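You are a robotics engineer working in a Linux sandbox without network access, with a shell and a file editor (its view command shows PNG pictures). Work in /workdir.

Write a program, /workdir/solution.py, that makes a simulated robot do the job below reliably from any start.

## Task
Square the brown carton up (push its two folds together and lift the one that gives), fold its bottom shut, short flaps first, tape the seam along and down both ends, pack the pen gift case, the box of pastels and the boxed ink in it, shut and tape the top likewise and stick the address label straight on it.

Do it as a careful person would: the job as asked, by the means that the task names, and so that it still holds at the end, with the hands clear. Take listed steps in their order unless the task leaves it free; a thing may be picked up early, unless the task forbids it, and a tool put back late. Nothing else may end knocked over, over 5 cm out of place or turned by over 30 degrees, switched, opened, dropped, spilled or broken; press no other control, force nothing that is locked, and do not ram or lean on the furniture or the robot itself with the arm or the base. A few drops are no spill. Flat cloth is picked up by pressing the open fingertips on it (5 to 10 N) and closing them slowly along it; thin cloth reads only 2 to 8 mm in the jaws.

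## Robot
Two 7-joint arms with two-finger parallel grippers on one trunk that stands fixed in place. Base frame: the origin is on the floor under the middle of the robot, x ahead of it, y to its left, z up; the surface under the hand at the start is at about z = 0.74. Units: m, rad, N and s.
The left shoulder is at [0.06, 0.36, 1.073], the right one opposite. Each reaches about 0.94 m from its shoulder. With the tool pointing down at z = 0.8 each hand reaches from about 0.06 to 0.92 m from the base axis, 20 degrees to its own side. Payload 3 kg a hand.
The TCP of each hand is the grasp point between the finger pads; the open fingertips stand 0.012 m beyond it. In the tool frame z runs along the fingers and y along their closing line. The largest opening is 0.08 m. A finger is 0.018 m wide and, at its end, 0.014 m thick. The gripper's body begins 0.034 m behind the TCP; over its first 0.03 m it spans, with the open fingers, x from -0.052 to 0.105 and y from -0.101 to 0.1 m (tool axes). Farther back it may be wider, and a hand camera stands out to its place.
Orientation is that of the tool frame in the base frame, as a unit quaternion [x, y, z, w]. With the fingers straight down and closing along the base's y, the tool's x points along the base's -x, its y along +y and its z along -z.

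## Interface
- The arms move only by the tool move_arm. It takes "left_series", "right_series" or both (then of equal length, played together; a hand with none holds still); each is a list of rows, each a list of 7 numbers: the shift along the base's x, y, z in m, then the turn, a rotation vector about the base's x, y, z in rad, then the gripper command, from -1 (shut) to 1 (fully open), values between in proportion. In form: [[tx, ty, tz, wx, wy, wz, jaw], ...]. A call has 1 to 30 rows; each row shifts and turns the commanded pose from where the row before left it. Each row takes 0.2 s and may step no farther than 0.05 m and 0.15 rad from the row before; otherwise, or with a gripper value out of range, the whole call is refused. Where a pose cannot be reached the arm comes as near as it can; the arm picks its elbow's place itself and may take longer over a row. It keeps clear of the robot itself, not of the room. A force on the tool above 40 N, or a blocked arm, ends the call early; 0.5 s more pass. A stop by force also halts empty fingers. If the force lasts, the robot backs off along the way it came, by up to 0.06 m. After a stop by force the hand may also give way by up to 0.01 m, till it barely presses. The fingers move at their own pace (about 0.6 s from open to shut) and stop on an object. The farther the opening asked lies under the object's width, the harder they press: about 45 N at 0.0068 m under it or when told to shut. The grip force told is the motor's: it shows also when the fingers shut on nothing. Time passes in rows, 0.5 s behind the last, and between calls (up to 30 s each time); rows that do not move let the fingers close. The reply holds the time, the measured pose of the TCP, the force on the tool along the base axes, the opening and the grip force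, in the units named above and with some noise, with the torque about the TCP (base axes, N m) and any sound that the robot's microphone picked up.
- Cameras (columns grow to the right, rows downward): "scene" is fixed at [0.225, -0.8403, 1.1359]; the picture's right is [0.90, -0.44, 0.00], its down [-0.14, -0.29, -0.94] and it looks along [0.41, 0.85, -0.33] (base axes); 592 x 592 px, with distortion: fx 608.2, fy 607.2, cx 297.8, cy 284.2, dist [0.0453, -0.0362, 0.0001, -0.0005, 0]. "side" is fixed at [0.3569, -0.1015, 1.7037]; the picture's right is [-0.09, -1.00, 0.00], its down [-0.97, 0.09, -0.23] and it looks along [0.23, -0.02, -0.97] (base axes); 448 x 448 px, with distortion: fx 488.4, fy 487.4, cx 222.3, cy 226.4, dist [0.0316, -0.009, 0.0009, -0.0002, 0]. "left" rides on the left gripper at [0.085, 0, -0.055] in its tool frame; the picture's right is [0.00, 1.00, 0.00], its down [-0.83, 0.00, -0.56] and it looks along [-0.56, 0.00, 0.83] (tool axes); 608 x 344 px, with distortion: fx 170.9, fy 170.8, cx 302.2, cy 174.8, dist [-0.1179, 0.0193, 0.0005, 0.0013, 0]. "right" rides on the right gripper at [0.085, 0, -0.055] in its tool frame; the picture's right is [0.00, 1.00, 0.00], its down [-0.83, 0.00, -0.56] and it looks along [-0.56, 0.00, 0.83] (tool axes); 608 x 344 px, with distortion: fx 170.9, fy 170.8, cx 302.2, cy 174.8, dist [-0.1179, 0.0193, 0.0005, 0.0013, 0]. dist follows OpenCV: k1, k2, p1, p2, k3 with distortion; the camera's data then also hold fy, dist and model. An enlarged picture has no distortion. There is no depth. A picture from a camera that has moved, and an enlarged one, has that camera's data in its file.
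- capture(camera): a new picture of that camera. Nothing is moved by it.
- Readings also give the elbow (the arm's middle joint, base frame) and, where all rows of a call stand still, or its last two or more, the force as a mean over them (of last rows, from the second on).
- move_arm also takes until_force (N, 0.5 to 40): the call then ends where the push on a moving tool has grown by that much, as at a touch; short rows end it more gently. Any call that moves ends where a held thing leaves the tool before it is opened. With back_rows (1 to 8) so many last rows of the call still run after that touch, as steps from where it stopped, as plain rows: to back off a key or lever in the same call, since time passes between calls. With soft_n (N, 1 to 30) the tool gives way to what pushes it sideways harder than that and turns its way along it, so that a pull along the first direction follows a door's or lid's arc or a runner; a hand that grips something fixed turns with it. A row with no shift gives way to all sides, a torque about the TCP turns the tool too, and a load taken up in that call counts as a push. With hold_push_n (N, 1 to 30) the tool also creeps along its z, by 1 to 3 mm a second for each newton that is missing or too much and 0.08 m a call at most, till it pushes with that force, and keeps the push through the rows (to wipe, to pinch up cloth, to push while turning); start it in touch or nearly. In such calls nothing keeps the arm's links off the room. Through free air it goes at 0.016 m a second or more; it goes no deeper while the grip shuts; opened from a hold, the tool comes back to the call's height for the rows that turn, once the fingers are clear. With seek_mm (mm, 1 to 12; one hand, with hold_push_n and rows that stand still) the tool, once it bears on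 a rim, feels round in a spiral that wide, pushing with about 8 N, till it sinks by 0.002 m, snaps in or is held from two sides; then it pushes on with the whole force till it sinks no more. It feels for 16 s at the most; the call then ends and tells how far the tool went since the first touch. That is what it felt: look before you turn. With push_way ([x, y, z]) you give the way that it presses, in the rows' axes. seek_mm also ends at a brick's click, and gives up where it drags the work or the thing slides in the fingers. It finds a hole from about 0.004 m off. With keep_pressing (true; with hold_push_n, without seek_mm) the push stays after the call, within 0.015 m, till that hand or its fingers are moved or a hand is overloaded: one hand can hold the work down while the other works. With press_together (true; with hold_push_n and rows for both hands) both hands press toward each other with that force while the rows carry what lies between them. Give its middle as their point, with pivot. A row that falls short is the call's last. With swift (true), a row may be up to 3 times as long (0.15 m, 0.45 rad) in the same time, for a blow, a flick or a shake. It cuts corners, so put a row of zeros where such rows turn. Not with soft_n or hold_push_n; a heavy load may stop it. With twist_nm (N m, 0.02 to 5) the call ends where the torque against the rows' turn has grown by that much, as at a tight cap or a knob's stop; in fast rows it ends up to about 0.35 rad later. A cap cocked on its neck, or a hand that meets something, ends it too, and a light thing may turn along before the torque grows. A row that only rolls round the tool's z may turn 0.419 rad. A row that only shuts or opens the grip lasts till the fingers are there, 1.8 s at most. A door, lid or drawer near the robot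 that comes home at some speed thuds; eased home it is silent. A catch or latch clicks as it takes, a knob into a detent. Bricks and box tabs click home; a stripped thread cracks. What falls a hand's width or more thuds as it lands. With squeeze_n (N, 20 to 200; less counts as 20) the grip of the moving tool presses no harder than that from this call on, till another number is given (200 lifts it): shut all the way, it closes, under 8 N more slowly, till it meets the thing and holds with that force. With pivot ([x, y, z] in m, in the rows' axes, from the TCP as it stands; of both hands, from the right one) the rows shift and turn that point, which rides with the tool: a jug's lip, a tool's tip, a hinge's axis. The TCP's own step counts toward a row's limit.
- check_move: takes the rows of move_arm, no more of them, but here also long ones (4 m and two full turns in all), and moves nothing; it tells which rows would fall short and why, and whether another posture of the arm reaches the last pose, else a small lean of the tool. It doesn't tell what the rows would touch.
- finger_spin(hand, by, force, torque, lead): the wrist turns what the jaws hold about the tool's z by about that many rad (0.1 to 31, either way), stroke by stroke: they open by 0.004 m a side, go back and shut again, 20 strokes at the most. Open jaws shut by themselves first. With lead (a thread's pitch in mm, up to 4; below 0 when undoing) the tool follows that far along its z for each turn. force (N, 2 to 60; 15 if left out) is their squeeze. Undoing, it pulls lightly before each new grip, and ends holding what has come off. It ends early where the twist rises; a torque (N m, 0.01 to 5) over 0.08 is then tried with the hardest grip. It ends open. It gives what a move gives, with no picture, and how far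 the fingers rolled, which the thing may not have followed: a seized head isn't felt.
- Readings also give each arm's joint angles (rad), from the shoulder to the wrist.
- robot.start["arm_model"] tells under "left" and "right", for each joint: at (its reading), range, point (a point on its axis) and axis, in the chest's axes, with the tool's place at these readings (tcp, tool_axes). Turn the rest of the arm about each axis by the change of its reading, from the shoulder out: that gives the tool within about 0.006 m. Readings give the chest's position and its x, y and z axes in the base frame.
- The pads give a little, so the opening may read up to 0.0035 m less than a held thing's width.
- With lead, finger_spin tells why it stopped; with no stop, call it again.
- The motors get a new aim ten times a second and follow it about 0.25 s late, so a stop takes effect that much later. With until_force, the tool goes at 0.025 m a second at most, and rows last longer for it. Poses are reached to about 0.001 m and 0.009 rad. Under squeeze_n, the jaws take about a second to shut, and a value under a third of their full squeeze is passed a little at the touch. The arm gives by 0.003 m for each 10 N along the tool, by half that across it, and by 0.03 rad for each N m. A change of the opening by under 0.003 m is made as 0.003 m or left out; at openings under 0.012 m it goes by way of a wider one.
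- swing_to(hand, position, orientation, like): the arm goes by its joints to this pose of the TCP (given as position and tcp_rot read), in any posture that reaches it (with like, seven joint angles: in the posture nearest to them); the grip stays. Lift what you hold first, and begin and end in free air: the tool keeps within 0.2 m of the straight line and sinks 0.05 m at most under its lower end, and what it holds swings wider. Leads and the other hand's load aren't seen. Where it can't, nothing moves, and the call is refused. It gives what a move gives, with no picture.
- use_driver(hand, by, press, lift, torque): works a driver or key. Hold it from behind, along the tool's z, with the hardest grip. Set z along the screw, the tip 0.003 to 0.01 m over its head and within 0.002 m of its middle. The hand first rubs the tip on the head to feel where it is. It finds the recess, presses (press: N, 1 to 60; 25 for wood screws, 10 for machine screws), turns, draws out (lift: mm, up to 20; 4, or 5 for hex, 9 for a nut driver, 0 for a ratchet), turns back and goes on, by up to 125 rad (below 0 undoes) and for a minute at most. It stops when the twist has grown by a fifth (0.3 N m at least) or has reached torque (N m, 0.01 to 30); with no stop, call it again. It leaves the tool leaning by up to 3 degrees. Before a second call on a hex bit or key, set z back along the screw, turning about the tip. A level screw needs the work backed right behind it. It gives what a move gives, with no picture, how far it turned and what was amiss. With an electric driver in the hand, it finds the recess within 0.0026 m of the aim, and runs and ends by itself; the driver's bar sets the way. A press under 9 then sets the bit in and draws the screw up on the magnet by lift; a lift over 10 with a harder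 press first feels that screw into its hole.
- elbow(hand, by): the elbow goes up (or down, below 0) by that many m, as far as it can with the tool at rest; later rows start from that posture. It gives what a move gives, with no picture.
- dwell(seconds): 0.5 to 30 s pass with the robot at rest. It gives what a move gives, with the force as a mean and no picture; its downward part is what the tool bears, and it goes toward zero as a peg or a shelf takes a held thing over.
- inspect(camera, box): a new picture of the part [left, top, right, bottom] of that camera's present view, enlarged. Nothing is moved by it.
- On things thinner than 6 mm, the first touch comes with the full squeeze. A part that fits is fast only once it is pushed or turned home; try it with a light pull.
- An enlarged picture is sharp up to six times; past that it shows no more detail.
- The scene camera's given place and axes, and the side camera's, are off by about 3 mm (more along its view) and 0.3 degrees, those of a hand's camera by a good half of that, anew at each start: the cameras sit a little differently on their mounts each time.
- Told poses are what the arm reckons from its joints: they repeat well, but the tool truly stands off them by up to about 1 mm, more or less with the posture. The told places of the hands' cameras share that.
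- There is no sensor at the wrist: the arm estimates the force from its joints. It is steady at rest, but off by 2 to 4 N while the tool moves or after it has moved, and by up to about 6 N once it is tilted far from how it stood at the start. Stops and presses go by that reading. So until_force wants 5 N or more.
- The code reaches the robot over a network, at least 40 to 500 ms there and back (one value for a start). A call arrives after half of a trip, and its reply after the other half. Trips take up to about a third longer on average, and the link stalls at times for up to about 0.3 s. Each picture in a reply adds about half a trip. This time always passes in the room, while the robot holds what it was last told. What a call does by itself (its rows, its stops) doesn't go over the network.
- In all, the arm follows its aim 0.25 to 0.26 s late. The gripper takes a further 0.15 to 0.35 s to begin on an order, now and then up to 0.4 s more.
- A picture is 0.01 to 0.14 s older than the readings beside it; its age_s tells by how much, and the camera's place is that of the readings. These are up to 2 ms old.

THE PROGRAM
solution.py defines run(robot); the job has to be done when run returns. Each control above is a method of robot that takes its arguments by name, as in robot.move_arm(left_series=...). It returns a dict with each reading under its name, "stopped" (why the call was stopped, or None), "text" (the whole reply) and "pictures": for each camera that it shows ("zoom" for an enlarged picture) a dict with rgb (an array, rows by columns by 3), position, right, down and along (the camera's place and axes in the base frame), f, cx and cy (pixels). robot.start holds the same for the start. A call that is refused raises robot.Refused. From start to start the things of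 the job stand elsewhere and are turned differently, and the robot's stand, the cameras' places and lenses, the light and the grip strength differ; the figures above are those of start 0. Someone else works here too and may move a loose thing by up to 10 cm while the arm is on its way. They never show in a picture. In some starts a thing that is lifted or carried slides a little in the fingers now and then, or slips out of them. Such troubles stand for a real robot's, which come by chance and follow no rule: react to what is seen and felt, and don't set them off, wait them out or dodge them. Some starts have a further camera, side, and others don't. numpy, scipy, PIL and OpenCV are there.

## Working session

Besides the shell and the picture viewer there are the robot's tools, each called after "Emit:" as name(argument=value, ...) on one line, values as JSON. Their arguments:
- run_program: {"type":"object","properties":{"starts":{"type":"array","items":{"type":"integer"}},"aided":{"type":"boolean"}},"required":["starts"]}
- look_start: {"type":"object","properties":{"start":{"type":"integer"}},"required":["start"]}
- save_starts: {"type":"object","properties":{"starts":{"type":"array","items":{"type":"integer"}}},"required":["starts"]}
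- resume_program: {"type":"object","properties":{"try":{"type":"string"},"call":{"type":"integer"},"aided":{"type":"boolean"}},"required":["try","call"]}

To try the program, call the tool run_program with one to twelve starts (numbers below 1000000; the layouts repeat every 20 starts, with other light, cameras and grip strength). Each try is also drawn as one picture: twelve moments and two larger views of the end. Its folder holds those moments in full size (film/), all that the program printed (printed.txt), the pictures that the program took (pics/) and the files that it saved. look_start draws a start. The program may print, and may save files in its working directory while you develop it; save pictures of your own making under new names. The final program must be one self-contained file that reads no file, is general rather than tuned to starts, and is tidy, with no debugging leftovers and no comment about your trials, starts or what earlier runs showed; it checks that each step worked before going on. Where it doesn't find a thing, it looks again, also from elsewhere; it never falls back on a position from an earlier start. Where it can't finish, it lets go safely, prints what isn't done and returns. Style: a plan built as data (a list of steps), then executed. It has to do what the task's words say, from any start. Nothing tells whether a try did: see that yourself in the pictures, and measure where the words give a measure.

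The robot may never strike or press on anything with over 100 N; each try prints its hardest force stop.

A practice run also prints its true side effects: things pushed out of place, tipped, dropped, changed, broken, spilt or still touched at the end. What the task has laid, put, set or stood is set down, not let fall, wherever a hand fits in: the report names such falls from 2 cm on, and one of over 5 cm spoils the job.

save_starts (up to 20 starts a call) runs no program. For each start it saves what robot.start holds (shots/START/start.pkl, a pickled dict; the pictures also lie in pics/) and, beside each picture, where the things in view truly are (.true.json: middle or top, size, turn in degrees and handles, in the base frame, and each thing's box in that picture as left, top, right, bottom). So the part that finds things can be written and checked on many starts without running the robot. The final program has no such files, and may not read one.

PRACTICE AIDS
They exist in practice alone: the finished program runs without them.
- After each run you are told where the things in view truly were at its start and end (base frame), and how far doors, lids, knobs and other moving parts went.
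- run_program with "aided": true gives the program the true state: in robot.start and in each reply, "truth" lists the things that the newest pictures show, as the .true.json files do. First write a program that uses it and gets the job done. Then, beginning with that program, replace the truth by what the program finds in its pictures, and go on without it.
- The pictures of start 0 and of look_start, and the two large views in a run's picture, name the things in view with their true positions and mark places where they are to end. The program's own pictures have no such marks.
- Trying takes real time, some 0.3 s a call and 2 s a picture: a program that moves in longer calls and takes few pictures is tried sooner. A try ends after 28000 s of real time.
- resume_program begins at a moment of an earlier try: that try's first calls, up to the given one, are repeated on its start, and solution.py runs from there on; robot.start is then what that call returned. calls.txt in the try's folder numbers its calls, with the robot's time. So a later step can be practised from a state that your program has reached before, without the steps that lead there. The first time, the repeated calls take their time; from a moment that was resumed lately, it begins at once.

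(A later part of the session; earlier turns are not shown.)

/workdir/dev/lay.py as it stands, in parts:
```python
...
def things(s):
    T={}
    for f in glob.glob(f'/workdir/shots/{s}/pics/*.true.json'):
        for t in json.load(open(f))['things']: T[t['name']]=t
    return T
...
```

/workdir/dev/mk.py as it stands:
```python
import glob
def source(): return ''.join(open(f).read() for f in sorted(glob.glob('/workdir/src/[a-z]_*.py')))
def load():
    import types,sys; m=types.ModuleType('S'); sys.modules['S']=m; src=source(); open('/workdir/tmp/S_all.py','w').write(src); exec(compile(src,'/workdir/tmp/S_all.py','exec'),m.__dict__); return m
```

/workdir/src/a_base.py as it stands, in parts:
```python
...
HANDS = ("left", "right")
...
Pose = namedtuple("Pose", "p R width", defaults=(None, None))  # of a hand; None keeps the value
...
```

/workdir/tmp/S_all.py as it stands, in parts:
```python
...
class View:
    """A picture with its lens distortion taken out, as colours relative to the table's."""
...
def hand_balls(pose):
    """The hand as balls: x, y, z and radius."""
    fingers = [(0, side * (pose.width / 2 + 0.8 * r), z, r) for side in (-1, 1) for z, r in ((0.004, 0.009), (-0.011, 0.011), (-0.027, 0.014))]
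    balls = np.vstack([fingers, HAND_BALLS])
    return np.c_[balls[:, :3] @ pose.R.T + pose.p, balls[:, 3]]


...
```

Emit:
run_program(starts=[0,1,2,3,4,5,6,7,8,9], aided=true)

```text
start 0: the program ran to its end; ended at 6 s after 8 calls; force stops 0; side effects: none; picture: runs/094_start0/film.png
truly, at the start (base frame, m): brown carton middle [0.562, -0.177, 0.742], turned -53.0 degrees; pen gift case middle [0.47, 0.077, 0.753], turned -85.0 degrees; brown carton inside top [0.528, -0.203, 0.813], turned -53.0 degrees; box of pastels middle [0.593, 0.123, 0.752], turned 54.0 degrees; boxed ink middle [0.618, 0.002, 0.766], turned -173.0 degrees; address label middle [0.707, 0.024, 0.815], turned -85.0 degrees; brown carton left bottom flap middle [0.477, -0.197, 0.748], turned to 0.0 degrees (shut 90.0, open 0.0); brown carton front bottom flap middle [0.494, -0.228, 0.742], turned to 0.0 degrees (shut 90.0, open 0.0); brown carton back bottom flap middle [0.578, -0.34, 0.751], turned to 0.0 degrees (shut 90.0, open 0.0); brown carton left wall middle [0.541, -0.149, 0.748], turned to 2.0 degrees (shut 90.0, open 0.0); label feeder middle [0.732, 0.026, 0.777], turned -85.0 degrees; brown carton right bottom flap middle [0.602, -0.366, 0.744], turned to -0.0 degrees (shut 90.0, open 0.0); brown carton back wall middle [0.645, -0.29, 0.751], turned to 178.0 degrees (shut 90.0, open 0.0); brown carton right wall middle [0.666, -0.318, 0.744], turned to 2.0 degrees (shut 90.0, open 0.0); brown carton left top flap middle [0.605, -0.102, 0.748], turned to 0.0 degrees (shut 90.0, open 0.0); brown carton front top flap middle [0.629, -0.127, 0.742], turned to 0.0 degrees (shut 90.0, open 0.0)
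truly, at the end (base frame, m): pen gift case middle [0.47, 0.077, 0.753], turned -85.0 degrees; brown carton inside top [0.528, -0.203, 0.813], turned -53.0 degrees; box of pastels middle [0.593, 0.123, 0.752], turned 54.0 degrees; boxed ink middle [0.618, 0.002, 0.766], turned -173.0 degrees; address label middle [0.707, 0.024, 0.815], turned -85.0 degrees; label feeder middle [0.732, 0.026, 0.777], turned -85.0 degrees; blue tape gun middle [0.689, -0.564, 0.769], turned 3.0 degrees; brown carton left top flap middle [0.605, -0.102, 0.748], turned to 0.0 degrees (shut 90.0, open 0.0); brown carton right bottom flap middle [0.602, -0.366, 0.744], turned to -0.0 degrees (shut 90.0, open 0.0); brown carton back bottom flap middle [0.578, -0.34, 0.751], turned to 0.0 degrees (shut 90.0, open 0.0); brown carton front top flap middle [0.629, -0.127, 0.742], turned to 0.0 degrees (shut 90.0, open 0.0); brown carton left wall middle [0.541, -0.149, 0.748], turned to 2.0 degrees (shut 90.0, open 0.0); brown carton right wall middle [0.666, -0.318, 0.744], turned to 2.0 degrees (shut 90.0, open 0.0); brown carton back wall middle [0.645, -0.29, 0.751], turned to 178.0 degrees (shut 90.0, open 0.0); brown carton left bottom flap middle [0.477, -0.197, 0.748], turned to 0.0 degrees (shut 90.0, open 0.0); brown carton front bottom flap middle [0.494, -0.228, 0.742], turned to 0.0 degrees (shut 90.0, open 0.0)
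truly, parts that move: brown carton left bottom flap turns from 90 (shut) to 0 (open) degrees: 0 at the start, 0 to 0 on the way, 0 at the end; brown carton front bottom flap turns from 90 (shut) to 0 (open) degrees: 0 at the start, 0 to 0 on the way, 0 at the end; brown carton back bottom flap turns from 90 (shut) to 0 (open) degrees: 0 at the start, 0 to 0 on the way, 0 at the end; brown carton left wall turns from 90 (shut) to 0 (open) degrees: 2 at the start, 2 to 2 on the way, 2 at the end; brown carton right bottom flap turns from 90 (shut) to 0 (open) degrees: -0 at the start, -0 to -0 on the way, -0 at the end; brown carton back wall turns from 90 (shut) to 0 (open) degrees: 178 at the start, 178 to 178 on the way, 178 at the end; brown carton right wall turns from 90 (shut) to 0 (open) degrees: 2 at the start, 2 to 2 on the way, 2 at the end; brown carton left top flap turns from 90 (shut) to 0 (open) degrees: 0 at the start, 0 to 0 on the way, 0 at the end

start 1: the program ran to its end; ended at 8 s after 8 calls; force stops 0; side effects: none; picture: runs/094_start1/film.png
truly, at the start (base frame, m): brown carton middle [0.506, -0.248, 0.742], turned -97.0 degrees; pen gift case middle [0.371, 0.056, 0.753], turned 68.0 degrees; brown carton inside top [0.464, -0.243, 0.813], turned -97.0 degrees; box of pastels middle [0.488, -0.074, 0.752], turned 26.0 degrees; boxed ink middle [0.612, -0.114, 0.766], turned 92.0 degrees; address label middle [0.552, 0.049, 0.815], turned -82.0 degrees; label feeder middle [0.577, 0.053, 0.777], turned -82.0 degrees; brown carton back bottom flap middle [0.405, -0.376, 0.751], turned to 0.0 degrees (shut 90.0, open 0.0); brown carton back wall middle [0.489, -0.387, 0.751], turned to 178.0 degrees (shut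 90.0, open 0.0); brown carton back top flap middle [0.572, -0.397, 0.751], turned to 0.0 degrees (shut 90.0, open 0.0); brown carton front bottom flap middle [0.423, -0.237, 0.742], turned to 0.0 degrees (shut 90.0, open 0.0); brown carton left bottom flap middle [0.431, -0.203, 0.748], turned to 0.0 degrees (shut 90.0, open 0.0); brown carton left wall middle [0.51, -0.213, 0.748], turned to 2.0 degrees (shut 90.0, open 0.0); brown carton front top flap middle [0.589, -0.258, 0.742], turned to 0.0 degrees (shut 90.0, open 0.0); brown carton left top flap middle [0.589, -0.223, 0.748], turned to 0.0 degrees (shut 90.0, open 0.0); blue tape gun middle [0.542, -0.615, 0.769], turned 4.0 degrees
truly, at the end (base frame, m): brown carton middle [0.506, -0.248, 0.742], turned -97.0 degrees; pen gift case middle [0.371, 0.056, 0.753], turned 68.0 degrees; brown carton inside top [0.464, -0.243, 0.813], turned -97.0 degrees; box of pastels middle [0.488, -0.074, 0.752], turned 26.0 degrees; boxed ink middle [0.612, -0.114, 0.766], turned 92.0 degrees; address label middle [0.552, 0.049, 0.815], turned -82.0 degrees; label feeder middle [0.577, 0.053, 0.777], turned -82.0 degrees; blue tape gun middle [0.542, -0.615, 0.769], turned 4.0 degrees; brown carton back top flap middle [0.572, -0.397, 0.751], turned to 0.0 degrees (shut 90.0, open 0.0); brown carton back wall middle [0.489, -0.387, 0.751], turned to 178.0 degrees (shut 90.0, open 0.0); brown carton back bottom flap middle [0.405, -0.376, 0.751], turned to 0.0 degrees (shut 90.0, open 0.0); brown carton front top flap middle [0.589, -0.258, 0.742], turned to 0.0 degrees (shut 90.0, open 0.0); brown carton left wall middle [0.51, -0.213, 0.748], turned to 2.0 degrees (shut 90.0, open 0.0); brown carton left top flap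 middle [0.589, -0.223, 0.748], turned to 0.0 degrees (shut 90.0, open 0.0); brown carton left bottom flap middle [0.431, -0.203, 0.748], turned to 0.0 degrees (shut 90.0, open 0.0); carton leaflet middle [0.832, -0.229, 0.873], turned -81.0 degrees
truly, parts that move: brown carton back bottom flap turns from 90 (shut) to 0 (open) degrees: 0 at the start, 0 to 0 on the way, 0 at the end; brown carton back wall turns from 90 (shut) to 0 (open) degrees: 178 at the start, 178 to 178 on the way, 178 at the end; brown carton back top flap turns from 90 (shut) to 0 (open) degrees: 0 at the start, 0 to 0 on the way, 0 at the end; brown carton front bottom flap turns from 90 (shut) to 0 (open) degrees: 0 at the start, 0 to 0 on the way, 0 at the end; brown carton left bottom flap turns from 90 (shut) to 0 (open) degrees: 0 at the start, 0 to 0 on the way, 0 at the end; brown carton left wall turns from 90 (shut) to 0 (open) degrees: 2 at the start, 2 to 2 on the way, 2 at the end; brown carton front top flap turns from 90 (shut) to 0 (open) degrees: 0 at the start, 0 to 0 on the way, 0 at the end; brown carton left top flap turns from 90 (shut) to 0 (open) degrees: 0 at the start, 0 to 0 on the way, 0 at the end

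start 2: the program ran to its end; ended at 7 s after 8 calls; force stops 0; side effects: none; picture: runs/094_start2/film.png
truly, at the start (base frame, m): brown carton middle [0.498, -0.164, 0.742], turned -10.0 degrees; pen gift case middle [0.446, 0.208, 0.753], turned -87.0 degrees; brown carton inside top [0.491, -0.206, 0.813], turned -10.0 degrees; box of pastels middle [0.551, 0.182, 0.752], turned -108.0 degrees; boxed ink middle [0.595, 0.031, 0.766], turned 36.0 degrees; address label middle [0.723, 0.154, 0.815], turned -76.0 degrees; brown carton front bottom flap middle [0.484, -0.247, 0.742], turned to 0.0 degrees (shut 90.0, open 0.0); brown carton left bottom flap middle [0.45, -0.237, 0.748], turned to 0.0 degrees (shut 90.0, open 0.0); brown carton back bottom flap middle [0.621, -0.272, 0.751], turned to 0.0 degrees (shut 90.0, open 0.0); brown carton left wall middle [0.464, -0.158, 0.748], turned to 2.0 degrees (shut 90.0, open 0.0); brown carton back wall middle [0.636, -0.189, 0.751], turned to 178.0 degrees (shut 90.0, open 0.0); brown carton right bottom flap middle [0.657, -0.274, 0.744], turned to -0.0 degrees (shut 90.0, open 0.0); blue tape gun middle [0.59, -0.398, 0.769], turned -3.0 degrees; brown carton left top flap middle [0.478, -0.079, 0.748], turned to 0.0 degrees (shut 90.0, open 0.0); brown carton front top flap middle [0.513, -0.082, 0.742], turned to 0.0 degrees (shut 90.0, open 0.0); brown carton back top flap middle [0.651, -0.107, 0.751], turned to 0.0 degrees (shut 90.0, open 0.0)
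truly, at the end (base frame, m): brown carton middle [0.498, -0.164, 0.742], turned -10.0 degrees; pen gift case middle [0.446, 0.208, 0.753], turned -87.0 degrees; brown carton inside top [0.491, -0.206, 0.813], turned -10.0 degrees; box of pastels middle [0.551, 0.182, 0.752], turned -108.0 degrees; boxed ink middle [0.595, 0.031, 0.766], turned 36.0 degrees; address label middle [0.723, 0.154, 0.815], turned -76.0 degrees; blue tape gun middle [0.59, -0.398, 0.769], turned -3.0 degrees; brown carton front top flap middle [0.513, -0.082, 0.742], turned to 0.0 degrees (shut 90.0, open 0.0); brown carton left top flap middle [0.478, -0.079, 0.748], turned to 0.0 degrees (shut 90.0, open 0.0); brown carton back top flap middle [0.651, -0.107, 0.751], turned to 0.0 degrees (shut 90.0, open 0.0); label feeder middle [0.748, 0.16, 0.777], turned -76.0 degrees; green picture leaf middle [0.735, -0.672, 0.756], turned 0.0 degrees; brown carton left wall middle [0.464, -0.158, 0.748], turned to 2.0 degrees (shut 90.0, open 0.0); brown carton back bottom flap middle [0.621, -0.272, 0.751], turned to 0.0 degrees (shut 90.0, open 0.0); brown carton back wall middle [0.636, -0.189, 0.751], turned to 178.0 degrees (shut 90.0, open 0.0); brown carton right bottom flap middle [0.657, -0.274, 0.744], turned to -0.0 degrees (shut 90.0, open 0.0)
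truly, parts that move: brown carton front bottom flap turns from 90 (shut) to 0 (open) degrees: 0 at the start, 0 to 0 on the way, 0 at the end; brown carton left bottom flap turns from 90 (shut) to 0 (open) degrees: 0 at the start, 0 to 0 on the way, 0 at the end; brown carton back bottom flap turns from 90 (shut) to 0 (open) degrees: 0 at the start, 0 to 0 on the way, 0 at the end; brown carton left wall turns from 90 (shut) to 0 (open) degrees: 2 at the start, 2 to 2 on the way, 2 at the end; brown carton back wall turns from 90 (shut) to 0 (open) degrees: 178 at the start, 178 to 178 on the way, 178 at the end; brown carton right bottom flap turns from 90 (shut) to 0 (open) degrees: -0 at the start, -0 to -0 on the way, -0 at the end; brown carton left top flap turns from 90 (shut) to 0 (open) degrees: 0 at the start, 0 to 0 on the way, 0 at the end; brown carton front top flap turns from 90 (shut) to 0 (open) degrees: 0 at the start, 0 to 0 on the way, 0 at the end

start 3: the program ran to its end; ended at 8 s after 8 calls; force stops 0; side effects: none; picture: runs/094_start3/film.png
truly, at the start (base frame, m): brown carton middle [0.556, -0.184, 0.742], turned -110.0 degrees; pen gift case middle [0.381, 0.051, 0.753], turned -110.0 degrees; brown carton inside top [0.516, -0.169, 0.813], turned -110.0 degrees; box of pastels middle [0.541, 0.152, 0.752], turned 157.0 degrees; boxed ink middle [0.476, 0.026, 0.766], turned 99.0 degrees; address label middle [0.605, 0.022, 0.815], turned -84.0 degrees; brown carton back wall middle [0.508, -0.315, 0.751], turned to 178.0 degrees (shut 90.0, open 0.0); brown carton back bottom flap middle [0.429, -0.286, 0.751], turned to 0.0 degrees (shut 90.0, open 0.0); brown carton right bottom flap middle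 [0.42, -0.321, 0.744], turned to -0.0 degrees (shut 90.0, open 0.0); brown carton back top flap middle [0.586, -0.344, 0.751], turned to 0.0 degrees (shut 90.0, open 0.0); brown carton front bottom flap middle [0.477, -0.155, 0.742], turned to 0.0 degrees (shut 90.0, open 0.0); brown carton left wall middle [0.568, -0.151, 0.748], turned to 2.0 degrees (shut 90.0, open 0.0); brown carton left bottom flap middle [0.493, -0.123, 0.748], turned to 0.0 degrees (shut 90.0, open 0.0); brown carton front top flap middle [0.634, -0.213, 0.742], turned to 0.0 degrees (shut 90.0, open 0.0); brown carton left top flap middle [0.643, -0.178, 0.748], turned to 0.0 degrees (shut 90.0, open 0.0); label feeder middle [0.631, 0.024, 0.777], turned -84.0 degrees
truly, at the end (base frame, m): brown carton middle [0.556, -0.184, 0.742], turned -110.0 degrees; pen gift case middle [0.381, 0.051, 0.753], turned -110.0 degrees; brown carton inside top [0.516, -0.169, 0.813], turned -110.0 degrees; box of pastels middle [0.541, 0.152, 0.752], turned 157.0 degrees; boxed ink middle [0.476, 0.026, 0.766], turned 99.0 degrees; address label middle [0.605, 0.022, 0.815], turned -84.0 degrees; label feeder middle [0.631, 0.024, 0.777], turned -84.0 degrees; blue tape gun middle [0.635, -0.559, 0.769], turned 11.0 degrees; brown carton back top flap middle [0.586, -0.344, 0.751], turned to 0.0 degrees (shut 90.0, open 0.0); brown carton left bottom flap middle [0.493, -0.123, 0.748], turned to 0.0 degrees (shut 90.0, open 0.0); brown carton left wall middle [0.568, -0.151, 0.748], turned to 2.0 degrees (shut 90.0, open 0.0); brown carton back wall middle [0.508, -0.315, 0.751], turned to 178.0 degrees (shut 90.0, open 0.0); brown carton left top flap middle [0.643, -0.178, 0.748], turned to 0.0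 degrees (shut 90.0, open 0.0); brown carton front bottom flap middle [0.477, -0.155, 0.742], turned to 0.0 degrees (shut 90.0, open 0.0); carton leaflet middle [0.832, -0.168, 0.873], turned -84.0 degrees; brown carton right bottom flap middle [0.42, -0.321, 0.744], turned to -0.0 degrees (shut 90.0, open 0.0)
truly, parts that move: brown carton back wall turns from 90 (shut) to 0 (open) degrees: 178 at the start, 178 to 178 on the way, 178 at the end; brown carton back bottom flap turns from 90 (shut) to 0 (open) degrees: 0 at the start, 0 to 0 on the way, 0 at the end; brown carton right bottom flap turns from 90 (shut) to 0 (open) degrees: -0 at the start, -0 to -0 on the way, -0 at the end; brown carton back top flap turns from 90 (shut) to 0 (open) degrees: 0 at the start, 0 to 0 on the way, 0 at the end; brown carton front bottom flap turns from 90 (shut) to 0 (open) degrees: 0 at the start, 0 to 0 on the way, 0 at the end; brown carton left wall turns from 90 (shut) to 0 (open) degrees: 2 at the start, 2 to 2 on the way, 2 at the end; brown carton left bottom flap turns from 90 (shut) to 0 (open) degrees: 0 at the start, 0 to 0 on the way, 0 at the end; brown carton front top flap turns from 90 (shut) to 0 (open) degrees: 0 at the start, 0 to 0 on the way, 0 at the end

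start 4: the program ran to its end; ended at 9 s after 8 calls; force stops 0; side effects: none; picture: runs/094_start4/film.png
truly, at the start (base frame, m): pen gift case middle [0.399, 0.021, 0.753], turned -98.0 degrees; brown carton inside top [0.38, -0.194, 0.813], turned -80.0 degrees; box of pastels middle [0.507, 0.076, 0.752], turned -27.0 degrees; boxed ink middle [0.508, -0.016, 0.766], turned -173.0 degrees; address label middle [0.667, 0.051, 0.815], turned -112.0 degrees; brown carton right top flap middle [0.531, -0.345, 0.744], turned to -0.0 degrees (shut 90.0, open 0.0); brown carton back top flap middle [0.528, -0.31, 0.751], turned to 0.0 degrees (shut 90.0, open 0.0); brown carton right wall middle [0.452, -0.359, 0.744], turned to 2.0 degrees (shut 90.0, open 0.0); brown carton back wall middle [0.446, -0.324, 0.751], turned to 178.0 degrees (shut 90.0, open 0.0); carton leaflet middle [0.739, -0.288, 0.873], turned -88.0 degrees; brown carton right bottom flap middle [0.373, -0.373, 0.744], turned to -0.0 degrees (shut 90.0, open 0.0); brown carton back bottom flap middle [0.363, -0.339, 0.751], turned to 0.0 degrees (shut 90.0, open 0.0); blue tape gun middle [0.603, -0.584, 0.769], turned 0.0 degrees; brown carton front top flap middle [0.504, -0.172, 0.742], turned to 0.0 degrees (shut 90.0, open 0.0); brown carton left top flap middle [0.494, -0.138, 0.748], turned to 0.0 degrees (shut 90.0, open 0.0); brown carton left wall middle [0.416, -0.152, 0.748], turned to 2.0 degrees (shut 90.0, open 0.0)
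truly, at the end (base frame, m): brown carton middle [0.422, -0.186, 0.742], turned -80.0 degrees; pen gift case middle [0.399, 0.021, 0.753], turned -98.0 degrees; brown carton inside top [0.38, -0.194, 0.813], turned -80.0 degrees; box of pastels middle [0.507, 0.076, 0.752], turned -27.0 degrees; boxed ink middle [0.508, -0.016, 0.766], turned -173.0 degrees; address label middle [0.667, 0.051, 0.815], turned -112.0 degrees; label feeder middle [0.691, 0.041, 0.777], turned -112.0 degrees; blue tape gun middle [0.603, -0.584, 0.769], turned 0.0 degrees; carton leaflet middle [0.739, -0.288, 0.873], turned -88.0 degrees; brown carton right top flap middle [0.531, -0.345, 0.744], turned to -0.0 degrees (shut 90.0, open 0.0); brown carton back top flap middle [0.528, -0.31, 0.751], turned to 0.0 degrees (shut 90.0, open 0.0); brown carton right wall middle [0.452, -0.359, 0.744], turned to 2.0 degrees (shut 90.0, open 0.0); brown carton left top flap middle [0.494, -0.138, 0.748], turned to 0.0 degrees (shut 90.0, open 0.0); brown carton back wall middle [0.446, -0.324, 0.751], turned to 178.0 degrees (shut 90.0, open 0.0); brown carton front top flap middle [0.504, -0.172, 0.742], turned to 0.0 degrees (shut 90.0, open 0.0); brown carton right bottom flap middle [0.373, -0.373, 0.744], turned to -0.0 degrees (shut 90.0, open 0.0)
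truly, parts that move: brown carton right top flap turns from 90 (shut) to 0 (open) degrees: -0 at the start, -0 to -0 on the way, -0 at the end; brown carton back top flap turns from 90 (shut) to 0 (open) degrees: 0 at the start, 0 to 0 on the way, 0 at the end; brown carton right wall turns from 90 (shut) to 0 (open) degrees: 2 at the start, 2 to 2 on the way, 2 at the end; brown carton back wall turns from 90 (shut) to 0 (open) degrees: 178 at the start, 178 to 178 on the way, 178 at the end; brown carton right bottom flap turns from 90 (shut) to 0 (open) degrees: -0 at the start, -0 to -0 on the way, -0 at the end; brown carton back bottom flap turns from 90 (shut) to 0 (open) degrees: 0 at the start, 0 to 0 on the way, 0 at the end; brown carton front top flap turns from 90 (shut) to 0 (open) degrees: 0 at the start, 0 to 0 on the way, 0 at the end; brown carton left top flap turns from 90 (shut) to 0 (open) degrees: 0 at the start, 0 to 0 on the way, 0 at the end

start 5: the program ran to its end; ended at 7 s after 8 calls; force stops 0; side effects: none; picture: runs/094_start5/film.png
truly, at the start (base frame, m): brown carton middle [0.465, -0.071, 0.742], turned -88.0 degrees; pen gift case middle [0.317, 0.183, 0.753], turned -91.0 degrees; brown carton inside top [0.423, -0.073, 0.813], turned -88.0 degrees; box of pastels middle [0.425, 0.191, 0.752], turned 80.0 degrees; boxed ink middle [0.478, 0.093, 0.766], turned -159.0 degrees; address label middle [0.592, 0.166, 0.815], turned -56.0 degrees; carton leaflet middle [0.784, -0.177, 0.873], turned -88.0 degrees; brown carton back top flap middle [0.553, -0.209, 0.751], turned to 0.0 degrees (shut 90.0, open 0.0); brown carton back wall middle [0.469, -0.211, 0.751], turned to 178.0 degrees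 (shut 90.0, open 0.0); brown carton front top flap middle [0.549, -0.069, 0.742], turned to 0.0 degrees (shut 90.0, open 0.0); brown carton right wall middle [0.47, -0.247, 0.744], turned to 2.0 degrees (shut 90.0, open 0.0); brown carton left top flap middle [0.544, -0.034, 0.748], turned to 0.0 degrees (shut 90.0, open 0.0); label feeder middle [0.613, 0.18, 0.777], turned -56.0 degrees; blue tape gun middle [0.497, -0.409, 0.769], turned 18.0 degrees; brown carton left wall middle [0.464, -0.036, 0.748], turned to 2.0 degrees (shut 90.0, open 0.0); brown carton back bottom flap middle [0.385, -0.214, 0.751], turned to 0.0 degrees (shut 90.0, open 0.0)
truly, at the end (base frame, m): pen gift case middle [0.317, 0.183, 0.753], turned -91.0 degrees; brown carton inside top [0.423, -0.073, 0.813], turned -88.0 degrees; box of pastels middle [0.425, 0.191, 0.752], turned 80.0 degrees; boxed ink middle [0.478, 0.093, 0.766], turned -159.0 degrees; address label middle [0.592, 0.166, 0.815], turned -56.0 degrees; blue tape gun middle [0.497, -0.409, 0.769], turned 18.0 degrees; label feeder middle [0.613, 0.18, 0.777], turned -56.0 degrees; brown carton left top flap middle [0.544, -0.034, 0.748], turned to 0.0 degrees (shut 90.0, open 0.0); brown carton front top flap middle [0.549, -0.069, 0.742], turned to 0.0 degrees (shut 90.0, open 0.0); brown carton left wall middle [0.464, -0.036, 0.748], turned to 2.0 degrees (shut 90.0, open 0.0); green picture leaf middle [0.635, -0.672, 0.756], turned 0.0 degrees; carton leaflet middle [0.784, -0.177, 0.873], turned -88.0 degrees; brown carton left bottom flap middle [0.384, -0.039, 0.748], turned to 0.0 degrees (shut 90.0, open 0.0); brown carton front bottom flap middle [0.381, -0.074, 0.742], turned to 0.0 degrees (shut 90.0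, open 0.0); brown carton back top flap middle [0.553, -0.209, 0.751], turned to 0.0 degrees (shut 90.0, open 0.0); yellow picture leaf middle [0.635, -0.752, 0.756], turned 0.0 degrees
truly, parts that move: brown carton back top flap turns from 90 (shut) to 0 (open) degrees: 0 at the start, 0 to 0 on the way, 0 at the end; brown carton back wall turns from 90 (shut) to 0 (open) degrees: 178 at the start, 178 to 178 on the way, 178 at the end; brown carton front top flap turns from 90 (shut) to 0 (open) degrees: 0 at the start, 0 to 0 on the way, 0 at the end; brown carton right wall turns from 90 (shut) to 0 (open) degrees: 2 at the start, 2 to 2 on the way, 2 at the end; brown carton left top flap turns from 90 (shut) to 0 (open) degrees: 0 at the start, 0 to 0 on the way, 0 at the end; brown carton left wall turns from 90 (shut) to 0 (open) degrees: 2 at the start, 2 to 2 on the way, 2 at the end; brown carton back bottom flap turns from 90 (shut) to 0 (open) degrees: 0 at the start, 0 to 0 on the way, 0 at the end; brown carton left bottom flap turns from 90 (shut) to 0 (open) degrees: 0 at the start, 0 to 0 on the way, 0 at the end

start 6: the program ran to its end; ended at 8 s after 8 calls; force stops 0; side effects: none; picture: runs/094_start6/film.png
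truly, at the start (base frame, m): brown carton middle [0.614, -0.208, 0.742], turned -105.0 degrees; pen gift case middle [0.483, 0.102, 0.753], turned 59.0 degrees; brown carton inside top [0.574, -0.197, 0.813], turned -105.0 degrees; box of pastels middle [0.601, 0.02, 0.752], turned -100.0 degrees; boxed ink middle [0.462, -0.033, 0.766], turned -167.0 degrees; address label middle [0.692, 0.084, 0.815], turned -94.0 degrees; label feeder middle [0.718, 0.082, 0.777], turned -94.0 degrees; brown carton back wall middle [0.577, -0.343, 0.751], turned to 178.0 degrees (shut 90.0, open 0.0); brown carton back bottom flap middle [0.496, -0.32, 0.751], turned to 0.0 degrees (shut 90.0, open 0.0); brown carton back top flap middle [0.658, -0.365, 0.751], turned to 0.0 degrees (shut 90.0, open 0.0); brown carton front bottom flap middle [0.534, -0.185, 0.742], turned to 0.0 degrees (shut 90.0, open 0.0); brown carton front top flap middle [0.695, -0.23, 0.742], turned to 0.0 degrees (shut 90.0, open 0.0); brown carton left wall middle [0.624, -0.174, 0.748], turned to 2.0 degrees (shut 90.0, open 0.0); blue tape gun middle [0.705, -0.547, 0.769], turned -3.0 degrees; brown carton left bottom flap middle [0.547, -0.153, 0.748], turned to 0.0 degrees (shut 90.0, open 0.0); brown carton left top flap middle [0.701, -0.195, 0.748], turned to 0.0 degrees (shut 90.0, open 0.0)
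truly, at the end (base frame, m): pen gift case middle [0.483, 0.102, 0.753], turned 59.0 degrees; brown carton inside top [0.574, -0.197, 0.813], turned -105.0 degrees; box of pastels middle [0.601, 0.02, 0.752], turned -100.0 degrees; boxed ink middle [0.462, -0.033, 0.766], turned -167.0 degrees; address label middle [0.692, 0.084, 0.815], turned -94.0 degrees; label feeder middle [0.718, 0.082, 0.777], turned -94.0 degrees; blue tape gun middle [0.705, -0.547, 0.769], turned -3.0 degrees; brown carton back top flap middle [0.658, -0.365, 0.751], turned to 0.0 degrees (shut 90.0, open 0.0); brown carton back wall middle [0.577, -0.343, 0.751], turned to 178.0 degrees (shut 90.0, open 0.0); brown carton back bottom flap middle [0.496, -0.32, 0.751], turned to 0.0 degrees (shut 90.0, open 0.0); brown carton left bottom flap middle [0.547, -0.153, 0.748], turned to 0.0 degrees (shut 90.0, open 0.0); brown carton left wall middle [0.624, -0.174, 0.748], turned to 2.0 degrees (shut 90.0, open 0.0); brown carton front bottom flap middle [0.534, -0.185, 0.742], turned to 0.0 degrees (shut 90.0, open 0.0); brown carton left top flap middle [0.701, -0.195, 0.748], turned to 0.0 degrees (shut 90.0, open 0.0); brown carton front top flap middle [0.695, -0.23, 0.742], turned to 0.0 degrees (shut 90.0, open 0.0)
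truly, parts that move: brown carton back wall turns from 90 (shut) to 0 (open) degrees: 178 at the start, 178 to 178 on the way, 178 at the end; brown carton back bottom flap turns from 90 (shut) to 0 (open) degrees: 0 at the start, 0 to 0 on the way, 0 at the end; brown carton back top flap turns from 90 (shut) to 0 (open) degrees: 0 at the start, 0 to 0 on the way, 0 at the end; brown carton front bottom flap turns from 90 (shut) to 0 (open) degrees: 0 at the start, 0 to 0 on the way, 0 at the end; brown carton front top flap turns from 90 (shut) to 0 (open) degrees: 0 at the start, 0 to 0 on the way, 0 at the end; brown carton left wall turns from 90 (shut) to 0 (open) degrees: 2 at the start, 2 to 2 on the way, 2 at the end; brown carton left bottom flap turns from 90 (shut) to 0 (open) degrees: 0 at the start, 0 to 0 on the way, 0 at the end; brown carton left top flap turns from 90 (shut) to 0 (open) degrees: 0 at the start, 0 to 0 on the way, 0 at the end

start 7: the program ran to its end; ended at 7 s after 8 calls; force stops 0; side effects: none; picture: runs/094_start7/film.png
truly, at the start (base frame, m): brown carton middle [0.44, -0.12, 0.742], turned -90.0 degrees; pen gift case middle [0.35, 0.125, 0.753], turned -93.0 degrees; brown carton inside top [0.398, -0.12, 0.813], turned -90.0 degrees; box of pastels middle [0.454, 0.168, 0.752], turned -32.0 degrees; boxed ink middle [0.462, 0.046, 0.766], turned -64.0 degrees; address label middle [0.56, 0.15, 0.815], turned -90.0 degrees; label feeder middle [0.586, 0.15, 0.777], turned -90.0 degrees; brown carton back top flap middle [0.524, -0.26, 0.751], turned to 0.0 degrees (shut 90.0, open 0.0); brown carton front top flap middle [0.524, -0.12, 0.742], turned to 0.0 degrees (shut 90.0, open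 0.0); brown carton back wall middle [0.44, -0.26, 0.751], turned to 178.0 degrees (shut 90.0, open 0.0); brown carton left top flap middle [0.52, -0.085, 0.748], turned to 0.0 degrees (shut 90.0, open 0.0); brown carton left wall middle [0.44, -0.085, 0.748], turned to 2.0 degrees (shut 90.0, open 0.0); brown carton back bottom flap middle [0.356, -0.26, 0.751], turned to 0.0 degrees (shut 90.0, open 0.0); brown carton front bottom flap middle [0.356, -0.12, 0.742], turned to 0.0 degrees (shut 90.0, open 0.0); brown carton left bottom flap middle [0.36, -0.085, 0.748], turned to 0.0 degrees (shut 90.0, open 0.0); carton leaflet middle [0.784, -0.19, 0.873], turned -90.0 degrees
truly, at the end (base frame, m): brown carton middle [0.44, -0.12, 0.742], turned -90.0 degrees; pen gift case middle [0.35, 0.125, 0.753], turned -93.0 degrees; brown carton inside top [0.398, -0.12, 0.813], turned -90.0 degrees; box of pastels middle [0.454, 0.168, 0.752], turned -32.0 degrees; boxed ink middle [0.462, 0.046, 0.766], turned -64.0 degrees; address label middle [0.56, 0.15, 0.815], turned -90.0 degrees; blue tape gun middle [0.479, -0.511, 0.769], turned 10.0 degrees; label feeder middle [0.586, 0.15, 0.777], turned -90.0 degrees; brown carton left top flap middle [0.52, -0.085, 0.748], turned to 0.0 degrees (shut 90.0, open 0.0); brown carton front top flap middle [0.524, -0.12, 0.742], turned to 0.0 degrees (shut 90.0, open 0.0); brown carton left wall middle [0.44, -0.085, 0.748], turned to 2.0 degrees (shut 90.0, open 0.0); carton leaflet middle [0.784, -0.19, 0.873], turned -90.0 degrees; green picture leaf middle [0.635, -0.722, 0.756], turned 0.0 degrees; brown carton back top flap middle [0.524, -0.26, 0.751], turned to 0.0 degrees (shut 90.0, open 0.0); brown carton left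 bottom flap middle [0.36, -0.085, 0.748], turned to 0.0 degrees (shut 90.0, open 0.0); brown carton right wall middle [0.44, -0.295, 0.744], turned to 2.0 degrees (shut 90.0, open 0.0)
truly, parts that move: brown carton back top flap turns from 90 (shut) to 0 (open) degrees: 0 at the start, 0 to 0 on the way, 0 at the end; brown carton front top flap turns from 90 (shut) to 0 (open) degrees: 0 at the start, 0 to 0 on the way, 0 at the end; brown carton back wall turns from 90 (shut) to 0 (open) degrees: 178 at the start, 178 to 178 on the way, 178 at the end; brown carton left top flap turns from 90 (shut) to 0 (open) degrees: 0 at the start, 0 to 0 on the way, 0 at the end; brown carton left wall turns from 90 (shut) to 0 (open) degrees: 2 at the start, 2 to 2 on the way, 2 at the end; brown carton back bottom flap turns from 90 (shut) to 0 (open) degrees: 0 at the start, 0 to 0 on the way, 0 at the end; brown carton front bottom flap turns from 90 (shut) to 0 (open) degrees: 0 at the start, 0 to 0 on the way, 0 at the end; brown carton left bottom flap turns from 90 (shut) to 0 (open) degrees: 0 at the start, 0 to 0 on the way, 0 at the end

start 8: the program ran to its end; ended at 6 s after 8 calls; force stops 0; side effects: none; picture: runs/094_start8/film.png
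truly, at the start (base frame, m): brown carton middle [0.458, -0.239, 0.742], turned -46.0 degrees; pen gift case middle [0.364, -0.022, 0.753], turned -94.0 degrees; brown carton inside top [0.428, -0.268, 0.813], turned -46.0 degrees; box of pastels middle [0.491, 0.041, 0.752], turned 95.0 degrees; boxed ink middle [0.459, -0.058, 0.766], turned 24.0 degrees; address label middle [0.612, 0.059, 0.815], turned -87.0 degrees; label feeder middle [0.638, 0.061, 0.777], turned -87.0 degrees; brown carton left bottom flap middle [0.376, -0.269, 0.748], turned to 0.0 degrees (shut 90.0, open 0.0); brown carton front bottom flap middle [0.398, -0.297, 0.742], turned to 0.0 degrees (shut 90.0, open 0.0); brown carton back bottom flap middle [0.496, -0.397, 0.751], turned to 0.0 degrees (shut 90.0, open 0.0); brown carton left wall middle [0.434, -0.213, 0.748], turned to 2.0 degrees (shut 90.0, open 0.0); brown carton right bottom flap middle [0.523, -0.42, 0.744], turned to -0.0 degrees (shut 90.0, open 0.0); brown carton back wall middle [0.556, -0.339, 0.751], turned to 178.0 degrees (shut 90.0, open 0.0); brown carton left top flap middle [0.491, -0.158, 0.748], turned to 0.0 degrees (shut 90.0, open 0.0); brown carton front top flap middle [0.518, -0.18, 0.742], turned to 0.0 degrees (shut 90.0, open 0.0); brown carton back top flap middle [0.616, -0.28, 0.751], turned to 0.0 degrees (shut 90.0, open 0.0)
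truly, at the end (base frame, m): brown carton middle [0.458, -0.239, 0.742], turned -46.0 degrees; pen gift case middle [0.364, -0.022, 0.753], turned -94.0 degrees; brown carton inside top [0.428, -0.268, 0.813], turned -46.0 degrees; box of pastels middle [0.491, 0.041, 0.752], turned 95.0 degrees; boxed ink middle [0.459, -0.058, 0.766], turned 24.0 degrees; address label middle [0.612, 0.059, 0.815], turned -87.0 degrees; label feeder middle [0.638, 0.061, 0.777], turned -87.0 degrees; blue tape gun middle [0.539, -0.566, 0.769], turned 12.0 degrees; brown carton right bottom flap middle [0.523, -0.42, 0.744], turned to -0.0 degrees (shut 90.0, open 0.0); brown carton back bottom flap middle [0.496, -0.397, 0.751], turned to 0.0 degrees (shut 90.0, open 0.0); brown carton back wall middle [0.556, -0.339, 0.751], turned to 178.0 degrees (shut 90.0, open 0.0); brown carton left top flap middle [0.491, -0.158, 0.748], turned to 0.0 degrees (shut 90.0, open 0.0); brown carton back top flap middle [0.616, -0.28, 0.751], turned to 0.0 degrees (shut 90.0, open 0.0); brown carton front top flap middle [0.518, -0.18, 0.742], turned to 0.0 degrees (shut 90.0, open 0.0); brown carton front bottom flap middle [0.398, -0.297, 0.742], turned to 0.0 degrees (shut 90.0, open 0.0); carton leaflet middle [0.862, -0.274, 0.873], turned -89.0 degrees
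truly, parts that move: brown carton left bottom flap turns from 90 (shut) to 0 (open) degrees: 0 at the start, 0 to 0 on the way, 0 at the end; brown carton front bottom flap turns from 90 (shut) to 0 (open) degrees: 0 at the start, 0 to 0 on the way, 0 at the end; brown carton back bottom flap turns from 90 (shut) to 0 (open) degrees: 0 at the start, 0 to 0 on the way, 0 at the end; brown carton left wall turns from 90 (shut) to 0 (open) degrees: 2 at the start, 2 to 2 on the way, 2 at the end; brown carton right bottom flap turns from 90 (shut) to 0 (open) degrees: -0 at the start, -0 to -0 on the way, -0 at the end; brown carton back wall turns from 90 (shut) to 0 (open) degrees: 178 at the start, 178 to 178 on the way, 178 at the end; brown carton left top flap turns from 90 (shut) to 0 (open) degrees: 0 at the start, 0 to 0 on the way, 0 at the end; brown carton front top flap turns from 90 (shut) to 0 (open) degrees: 0 at the start, 0 to 0 on the way, 0 at the end

start 9: the program ran to its end; ended at 8 s after 8 calls; force stops 0; side effects: none; picture: runs/094_start9/film.png
truly, at the start (base frame, m): brown carton middle [0.54, -0.17, 0.742], turned -90.0 degrees; pen gift case middle [0.45, 0.075, 0.753], turned -93.0 degrees; brown carton inside top [0.498, -0.17, 0.813], turned -90.0 degrees; box of pastels middle [0.563, 0.166, 0.752], turned -178.0 degrees; boxed ink middle [0.54, 0.01, 0.766], turned -84.0 degrees; address label middle [0.66, 0.1, 0.815], turned -90.0 degrees; brown carton back wall middle [0.54, -0.31, 0.751], turned to 178.0 degrees (shut 90.0, open 0.0); brown carton back bottom flap middle [0.456, -0.31, 0.751], turned to 0.0 degrees (shut 90.0, open 0.0); brown carton right wall middle [0.54, -0.345, 0.744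], turned to 2.0 degrees (shut 90.0, open 0.0); brown carton right bottom flap middle [0.46, -0.345, 0.744], turned to -0.0 degrees (shut 90.0, open 0.0); brown carton back top flap middle [0.624, -0.31, 0.751], turned to 0.0 degrees (shut 90.0, open 0.0); brown carton front bottom flap middle [0.456, -0.17, 0.742], turned to 0.0 degrees (shut 90.0, open 0.0); brown carton left wall middle [0.54, -0.135, 0.748], turned to 2.0 degrees (shut 90.0, open 0.0); brown carton right top flap middle [0.62, -0.345, 0.744], turned to -0.0 degrees (shut 90.0, open 0.0); brown carton left bottom flap middle [0.46, -0.135, 0.748], turned to 0.0 degrees (shut 90.0, open 0.0); brown carton front top flap middle [0.624, -0.17, 0.742], turned to 0.0 degrees (shut 90.0, open 0.0)
truly, at the end (base frame, m): pen gift case middle [0.45, 0.075, 0.753], turned -93.0 degrees; brown carton inside top [0.498, -0.17, 0.813], turned -90.0 degrees; box of pastels middle [0.563, 0.166, 0.752], turned -178.0 degrees; boxed ink middle [0.54, 0.01, 0.766], turned -84.0 degrees; address label middle [0.66, 0.1, 0.815], turned -90.0 degrees; blue tape gun middle [0.579, -0.561, 0.769], turned 10.0 degrees; label feeder middle [0.686, 0.1, 0.777], turned -90.0 degrees; brown carton right wall middle [0.54, -0.345, 0.744], turned to 2.0 degrees (shut 90.0, open 0.0); brown carton right top flap middle [0.62, -0.345, 0.744], turned to -0.0 degrees (shut 90.0, open 0.0); brown carton left top flap middle [0.62, -0.135, 0.748], turned to 0.0 degrees (shut 90.0, open 0.0); brown carton left wall middle [0.54, -0.135, 0.748], turned to 2.0 degrees (shut 90.0, open 0.0); brown carton back wall middle [0.54, -0.31, 0.751], turned to 178.0 degrees (shut 90.0, open 0.0); brown carton back top flap middle [0.624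, -0.31, 0.751], turned to 0.0 degrees (shut 90.0, open 0.0); brown carton right bottom flap middle [0.46, -0.345, 0.744], turned to -0.0 degrees (shut 90.0, open 0.0); brown carton left bottom flap middle [0.46, -0.135, 0.748], turned to 0.0 degrees (shut 90.0, open 0.0); brown carton back bottom flap middle [0.456, -0.31, 0.751], turned to 0.0 degrees (shut 90.0, open 0.0)
truly, parts that move: brown carton back wall turns from 90 (shut) to 0 (open) degrees: 178 at the start, 178 to 178 on the way, 178 at the end; brown carton back bottom flap turns from 90 (shut) to 0 (open) degrees: 0 at the start, 0 to 0 on the way, 0 at the end; brown carton right wall turns from 90 (shut) to 0 (open) degrees: 2 at the start, 2 to 2 on the way, 2 at the end; brown carton right bottom flap turns from 90 (shut) to 0 (open) degrees: -0 at the start, -0 to -0 on the way, -0 at the end; brown carton back top flap turns from 90 (shut) to 0 (open) degrees: 0 at the start, 0 to 0 on the way, 0 at the end; brown carton front bottom flap turns from 90 (shut) to 0 (open) degrees: 0 at the start, 0 to 0 on the way, 0 at the end; brown carton left wall turns from 90 (shut) to 0 (open) degrees: 2 at the start, 2 to 2 on the way, 2 at the end; brown carton right top flap turns from 90 (shut) to 0 (open) degrees: -0 at the start, -0 to -0 on the way, -0 at the end
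```

```bash
cd /workdir; ls runs/094_start0 runs/094_start0/pics; cat > tmp/sv.py <<'E'
import sys,pickle,glob; sys.path.insert(0,'/workdir/dev')
import mk,numpy as np,cv2,lay; S=mk.load(); from S import *
np.set_printoptions(precision=3,suppress=True,linewidth=200)
def data(s):
    d=pickle.load(open(glob.glob(f'/workdir/runs/09[45]_start{s}/survey.pkl')[0],'rb')); T=lay.things(s)
    for sh in d['shots']:
        for t in sh['truth'] or []: T[t['name']]=t
    return d,T
def views(d,k,tc=None):
    sh=d['shots'][2*k:2*k+2]; hid=np.vstack([hand_balls(Pose(*sh[0]['poses'][h])) for h in HANDS])
    return [View(x['picture'],tc,hid) for x in sh]
E
cat > tmp/t3.py <<'E'
from sv import *
d,T=data(0); print(d['movekeys'][-6:],d['movepics'],d['shots'][0]['keys'],list(d['shots'][0]['picture']))
tiles=[]
for s in range(10):
    d,T=data(s); vs=views(d,0); print(s,[v.table_colour for v in vs],[d['start'][h+'_position'] for h in HANDS])
    if s in(2,7):
        for k in(0,1):
            for v,sh in zip(views(d,k),d['shots'][2*k:]):
                im=(np.exp(v.colours[...,2]+v.table_colour[2])[...,None]*np.exp(np.dstack([v.colours[...,0]+v.table_colour[0],0*v.valid,-v.colours[...,1]-v.table_colour[1]]))).clip(0,255).astype('u1'); im[v.valid==0]//=3; tiles.append(cv2.resize(im,None,fx=0.6,fy=0.6,interpolation=cv2.INTER_AREA))
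cv2.imwrite('v.png',np.vstack([np.hstack(tiles[i:i+4]) for i in range(0,8,4)])[...,::-1])
E
cd tmp; python3 t3.py
```

```text
runs/094_start0:
calls.txt
film
film.png
pics
printed.txt
solution.py
survey.pkl

runs/094_start0/pics:
000_left.json
000_left.png
000_right.json
000_right.png
000_scene.json
000_scene.png
000_side.json
000_side.png
003_left.json
003_left.png
004_right.json
004_right.png
006_left.json
006_left.png
008_right.json
008_right.png
['right_elbow', "left joints allow a turn about the tool's z of", 'chest position', 'chest axes', 'truth', 'pictures'] [] ['stopped', 'text', 'taken', 'truth', 'pictures'] ['position', 'right', 'down', 'along', 'f', 'cx', 'cy', 'fy', 'dist', 'model', 'age_s', 'rgb']
0 [array([-0.154,  0.052,  4.927], dtype=float32), array([-0.145,  0.064,  4.834], dtype=float32)] [[0.6538, 0.1273, 1.0818], [0.4409, -0.2748, 1.0281]]
1 [array([-0.064,  0.138,  4.865], dtype=float32), array([-0.104,  0.119,  4.832], dtype=float32)] [[0.5769, 0.1015, 1.0343], [0.4487, -0.3491, 1.0367]]
2 [array([-0.059,  0.144,  4.686], dtype=float32), array([-0.104,  0.115,  4.82 ], dtype=float32)] [[0.5152, 0.1277, 1.0774], [0.5264, -0.2343, 1.0328]]
3 [array([-0.152,  0.055,  4.771], dtype=float32), array([-0.196,  0.026,  4.984], dtype=float32)] [[0.551, 0.2114, 1.0841], [0.4939, -0.2794, 0.9939]]
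4 [array([-0.071,  0.124,  4.946], dtype=float32), array([-0.069,  0.129,  5.189], dtype=float32)] [[0.4063, 0.06, 1.0672], [0.5224, -0.3812, 1.027]]
5 [array([-0.019,  0.158,  4.711], dtype=float32), array([-0.023,  0.189,  4.671], dtype=float32)] [[0.5431, 0.322, 1.0189], [0.6131, -0.1871, 0.9812]]
6 [array([-0.068,  0.115,  5.05 ], dtype=float32), array([-0.036,  0.131,  4.839], dtype=float32)] [[0.6565, 0.1267, 0.9896], [0.5559, -0.3786, 1.0286]]
7 [array([-0.077,  0.143,  4.691], dtype=float32), array([-0.131,  0.087,  4.96 ], dtype=float32)] [[0.5953, 0.2474, 1.0014], [0.507, -0.1817, 1.0091]]
8 [array([-0.118,  0.087,  4.799], dtype=float32), array([-0.126,  0.089,  4.786], dtype=float32)] [[0.6833, 0.1183, 1.0355], [0.3836, -0.3541, 1.0455]]
9 [array([-0.104,  0.122,  4.746], dtype=float32), array([-0.131,  0.083,  4.843], dtype=float32)] [[0.4878, 0.1892, 1.0456], [0.5147, -0.2683, 0.9995]]
```

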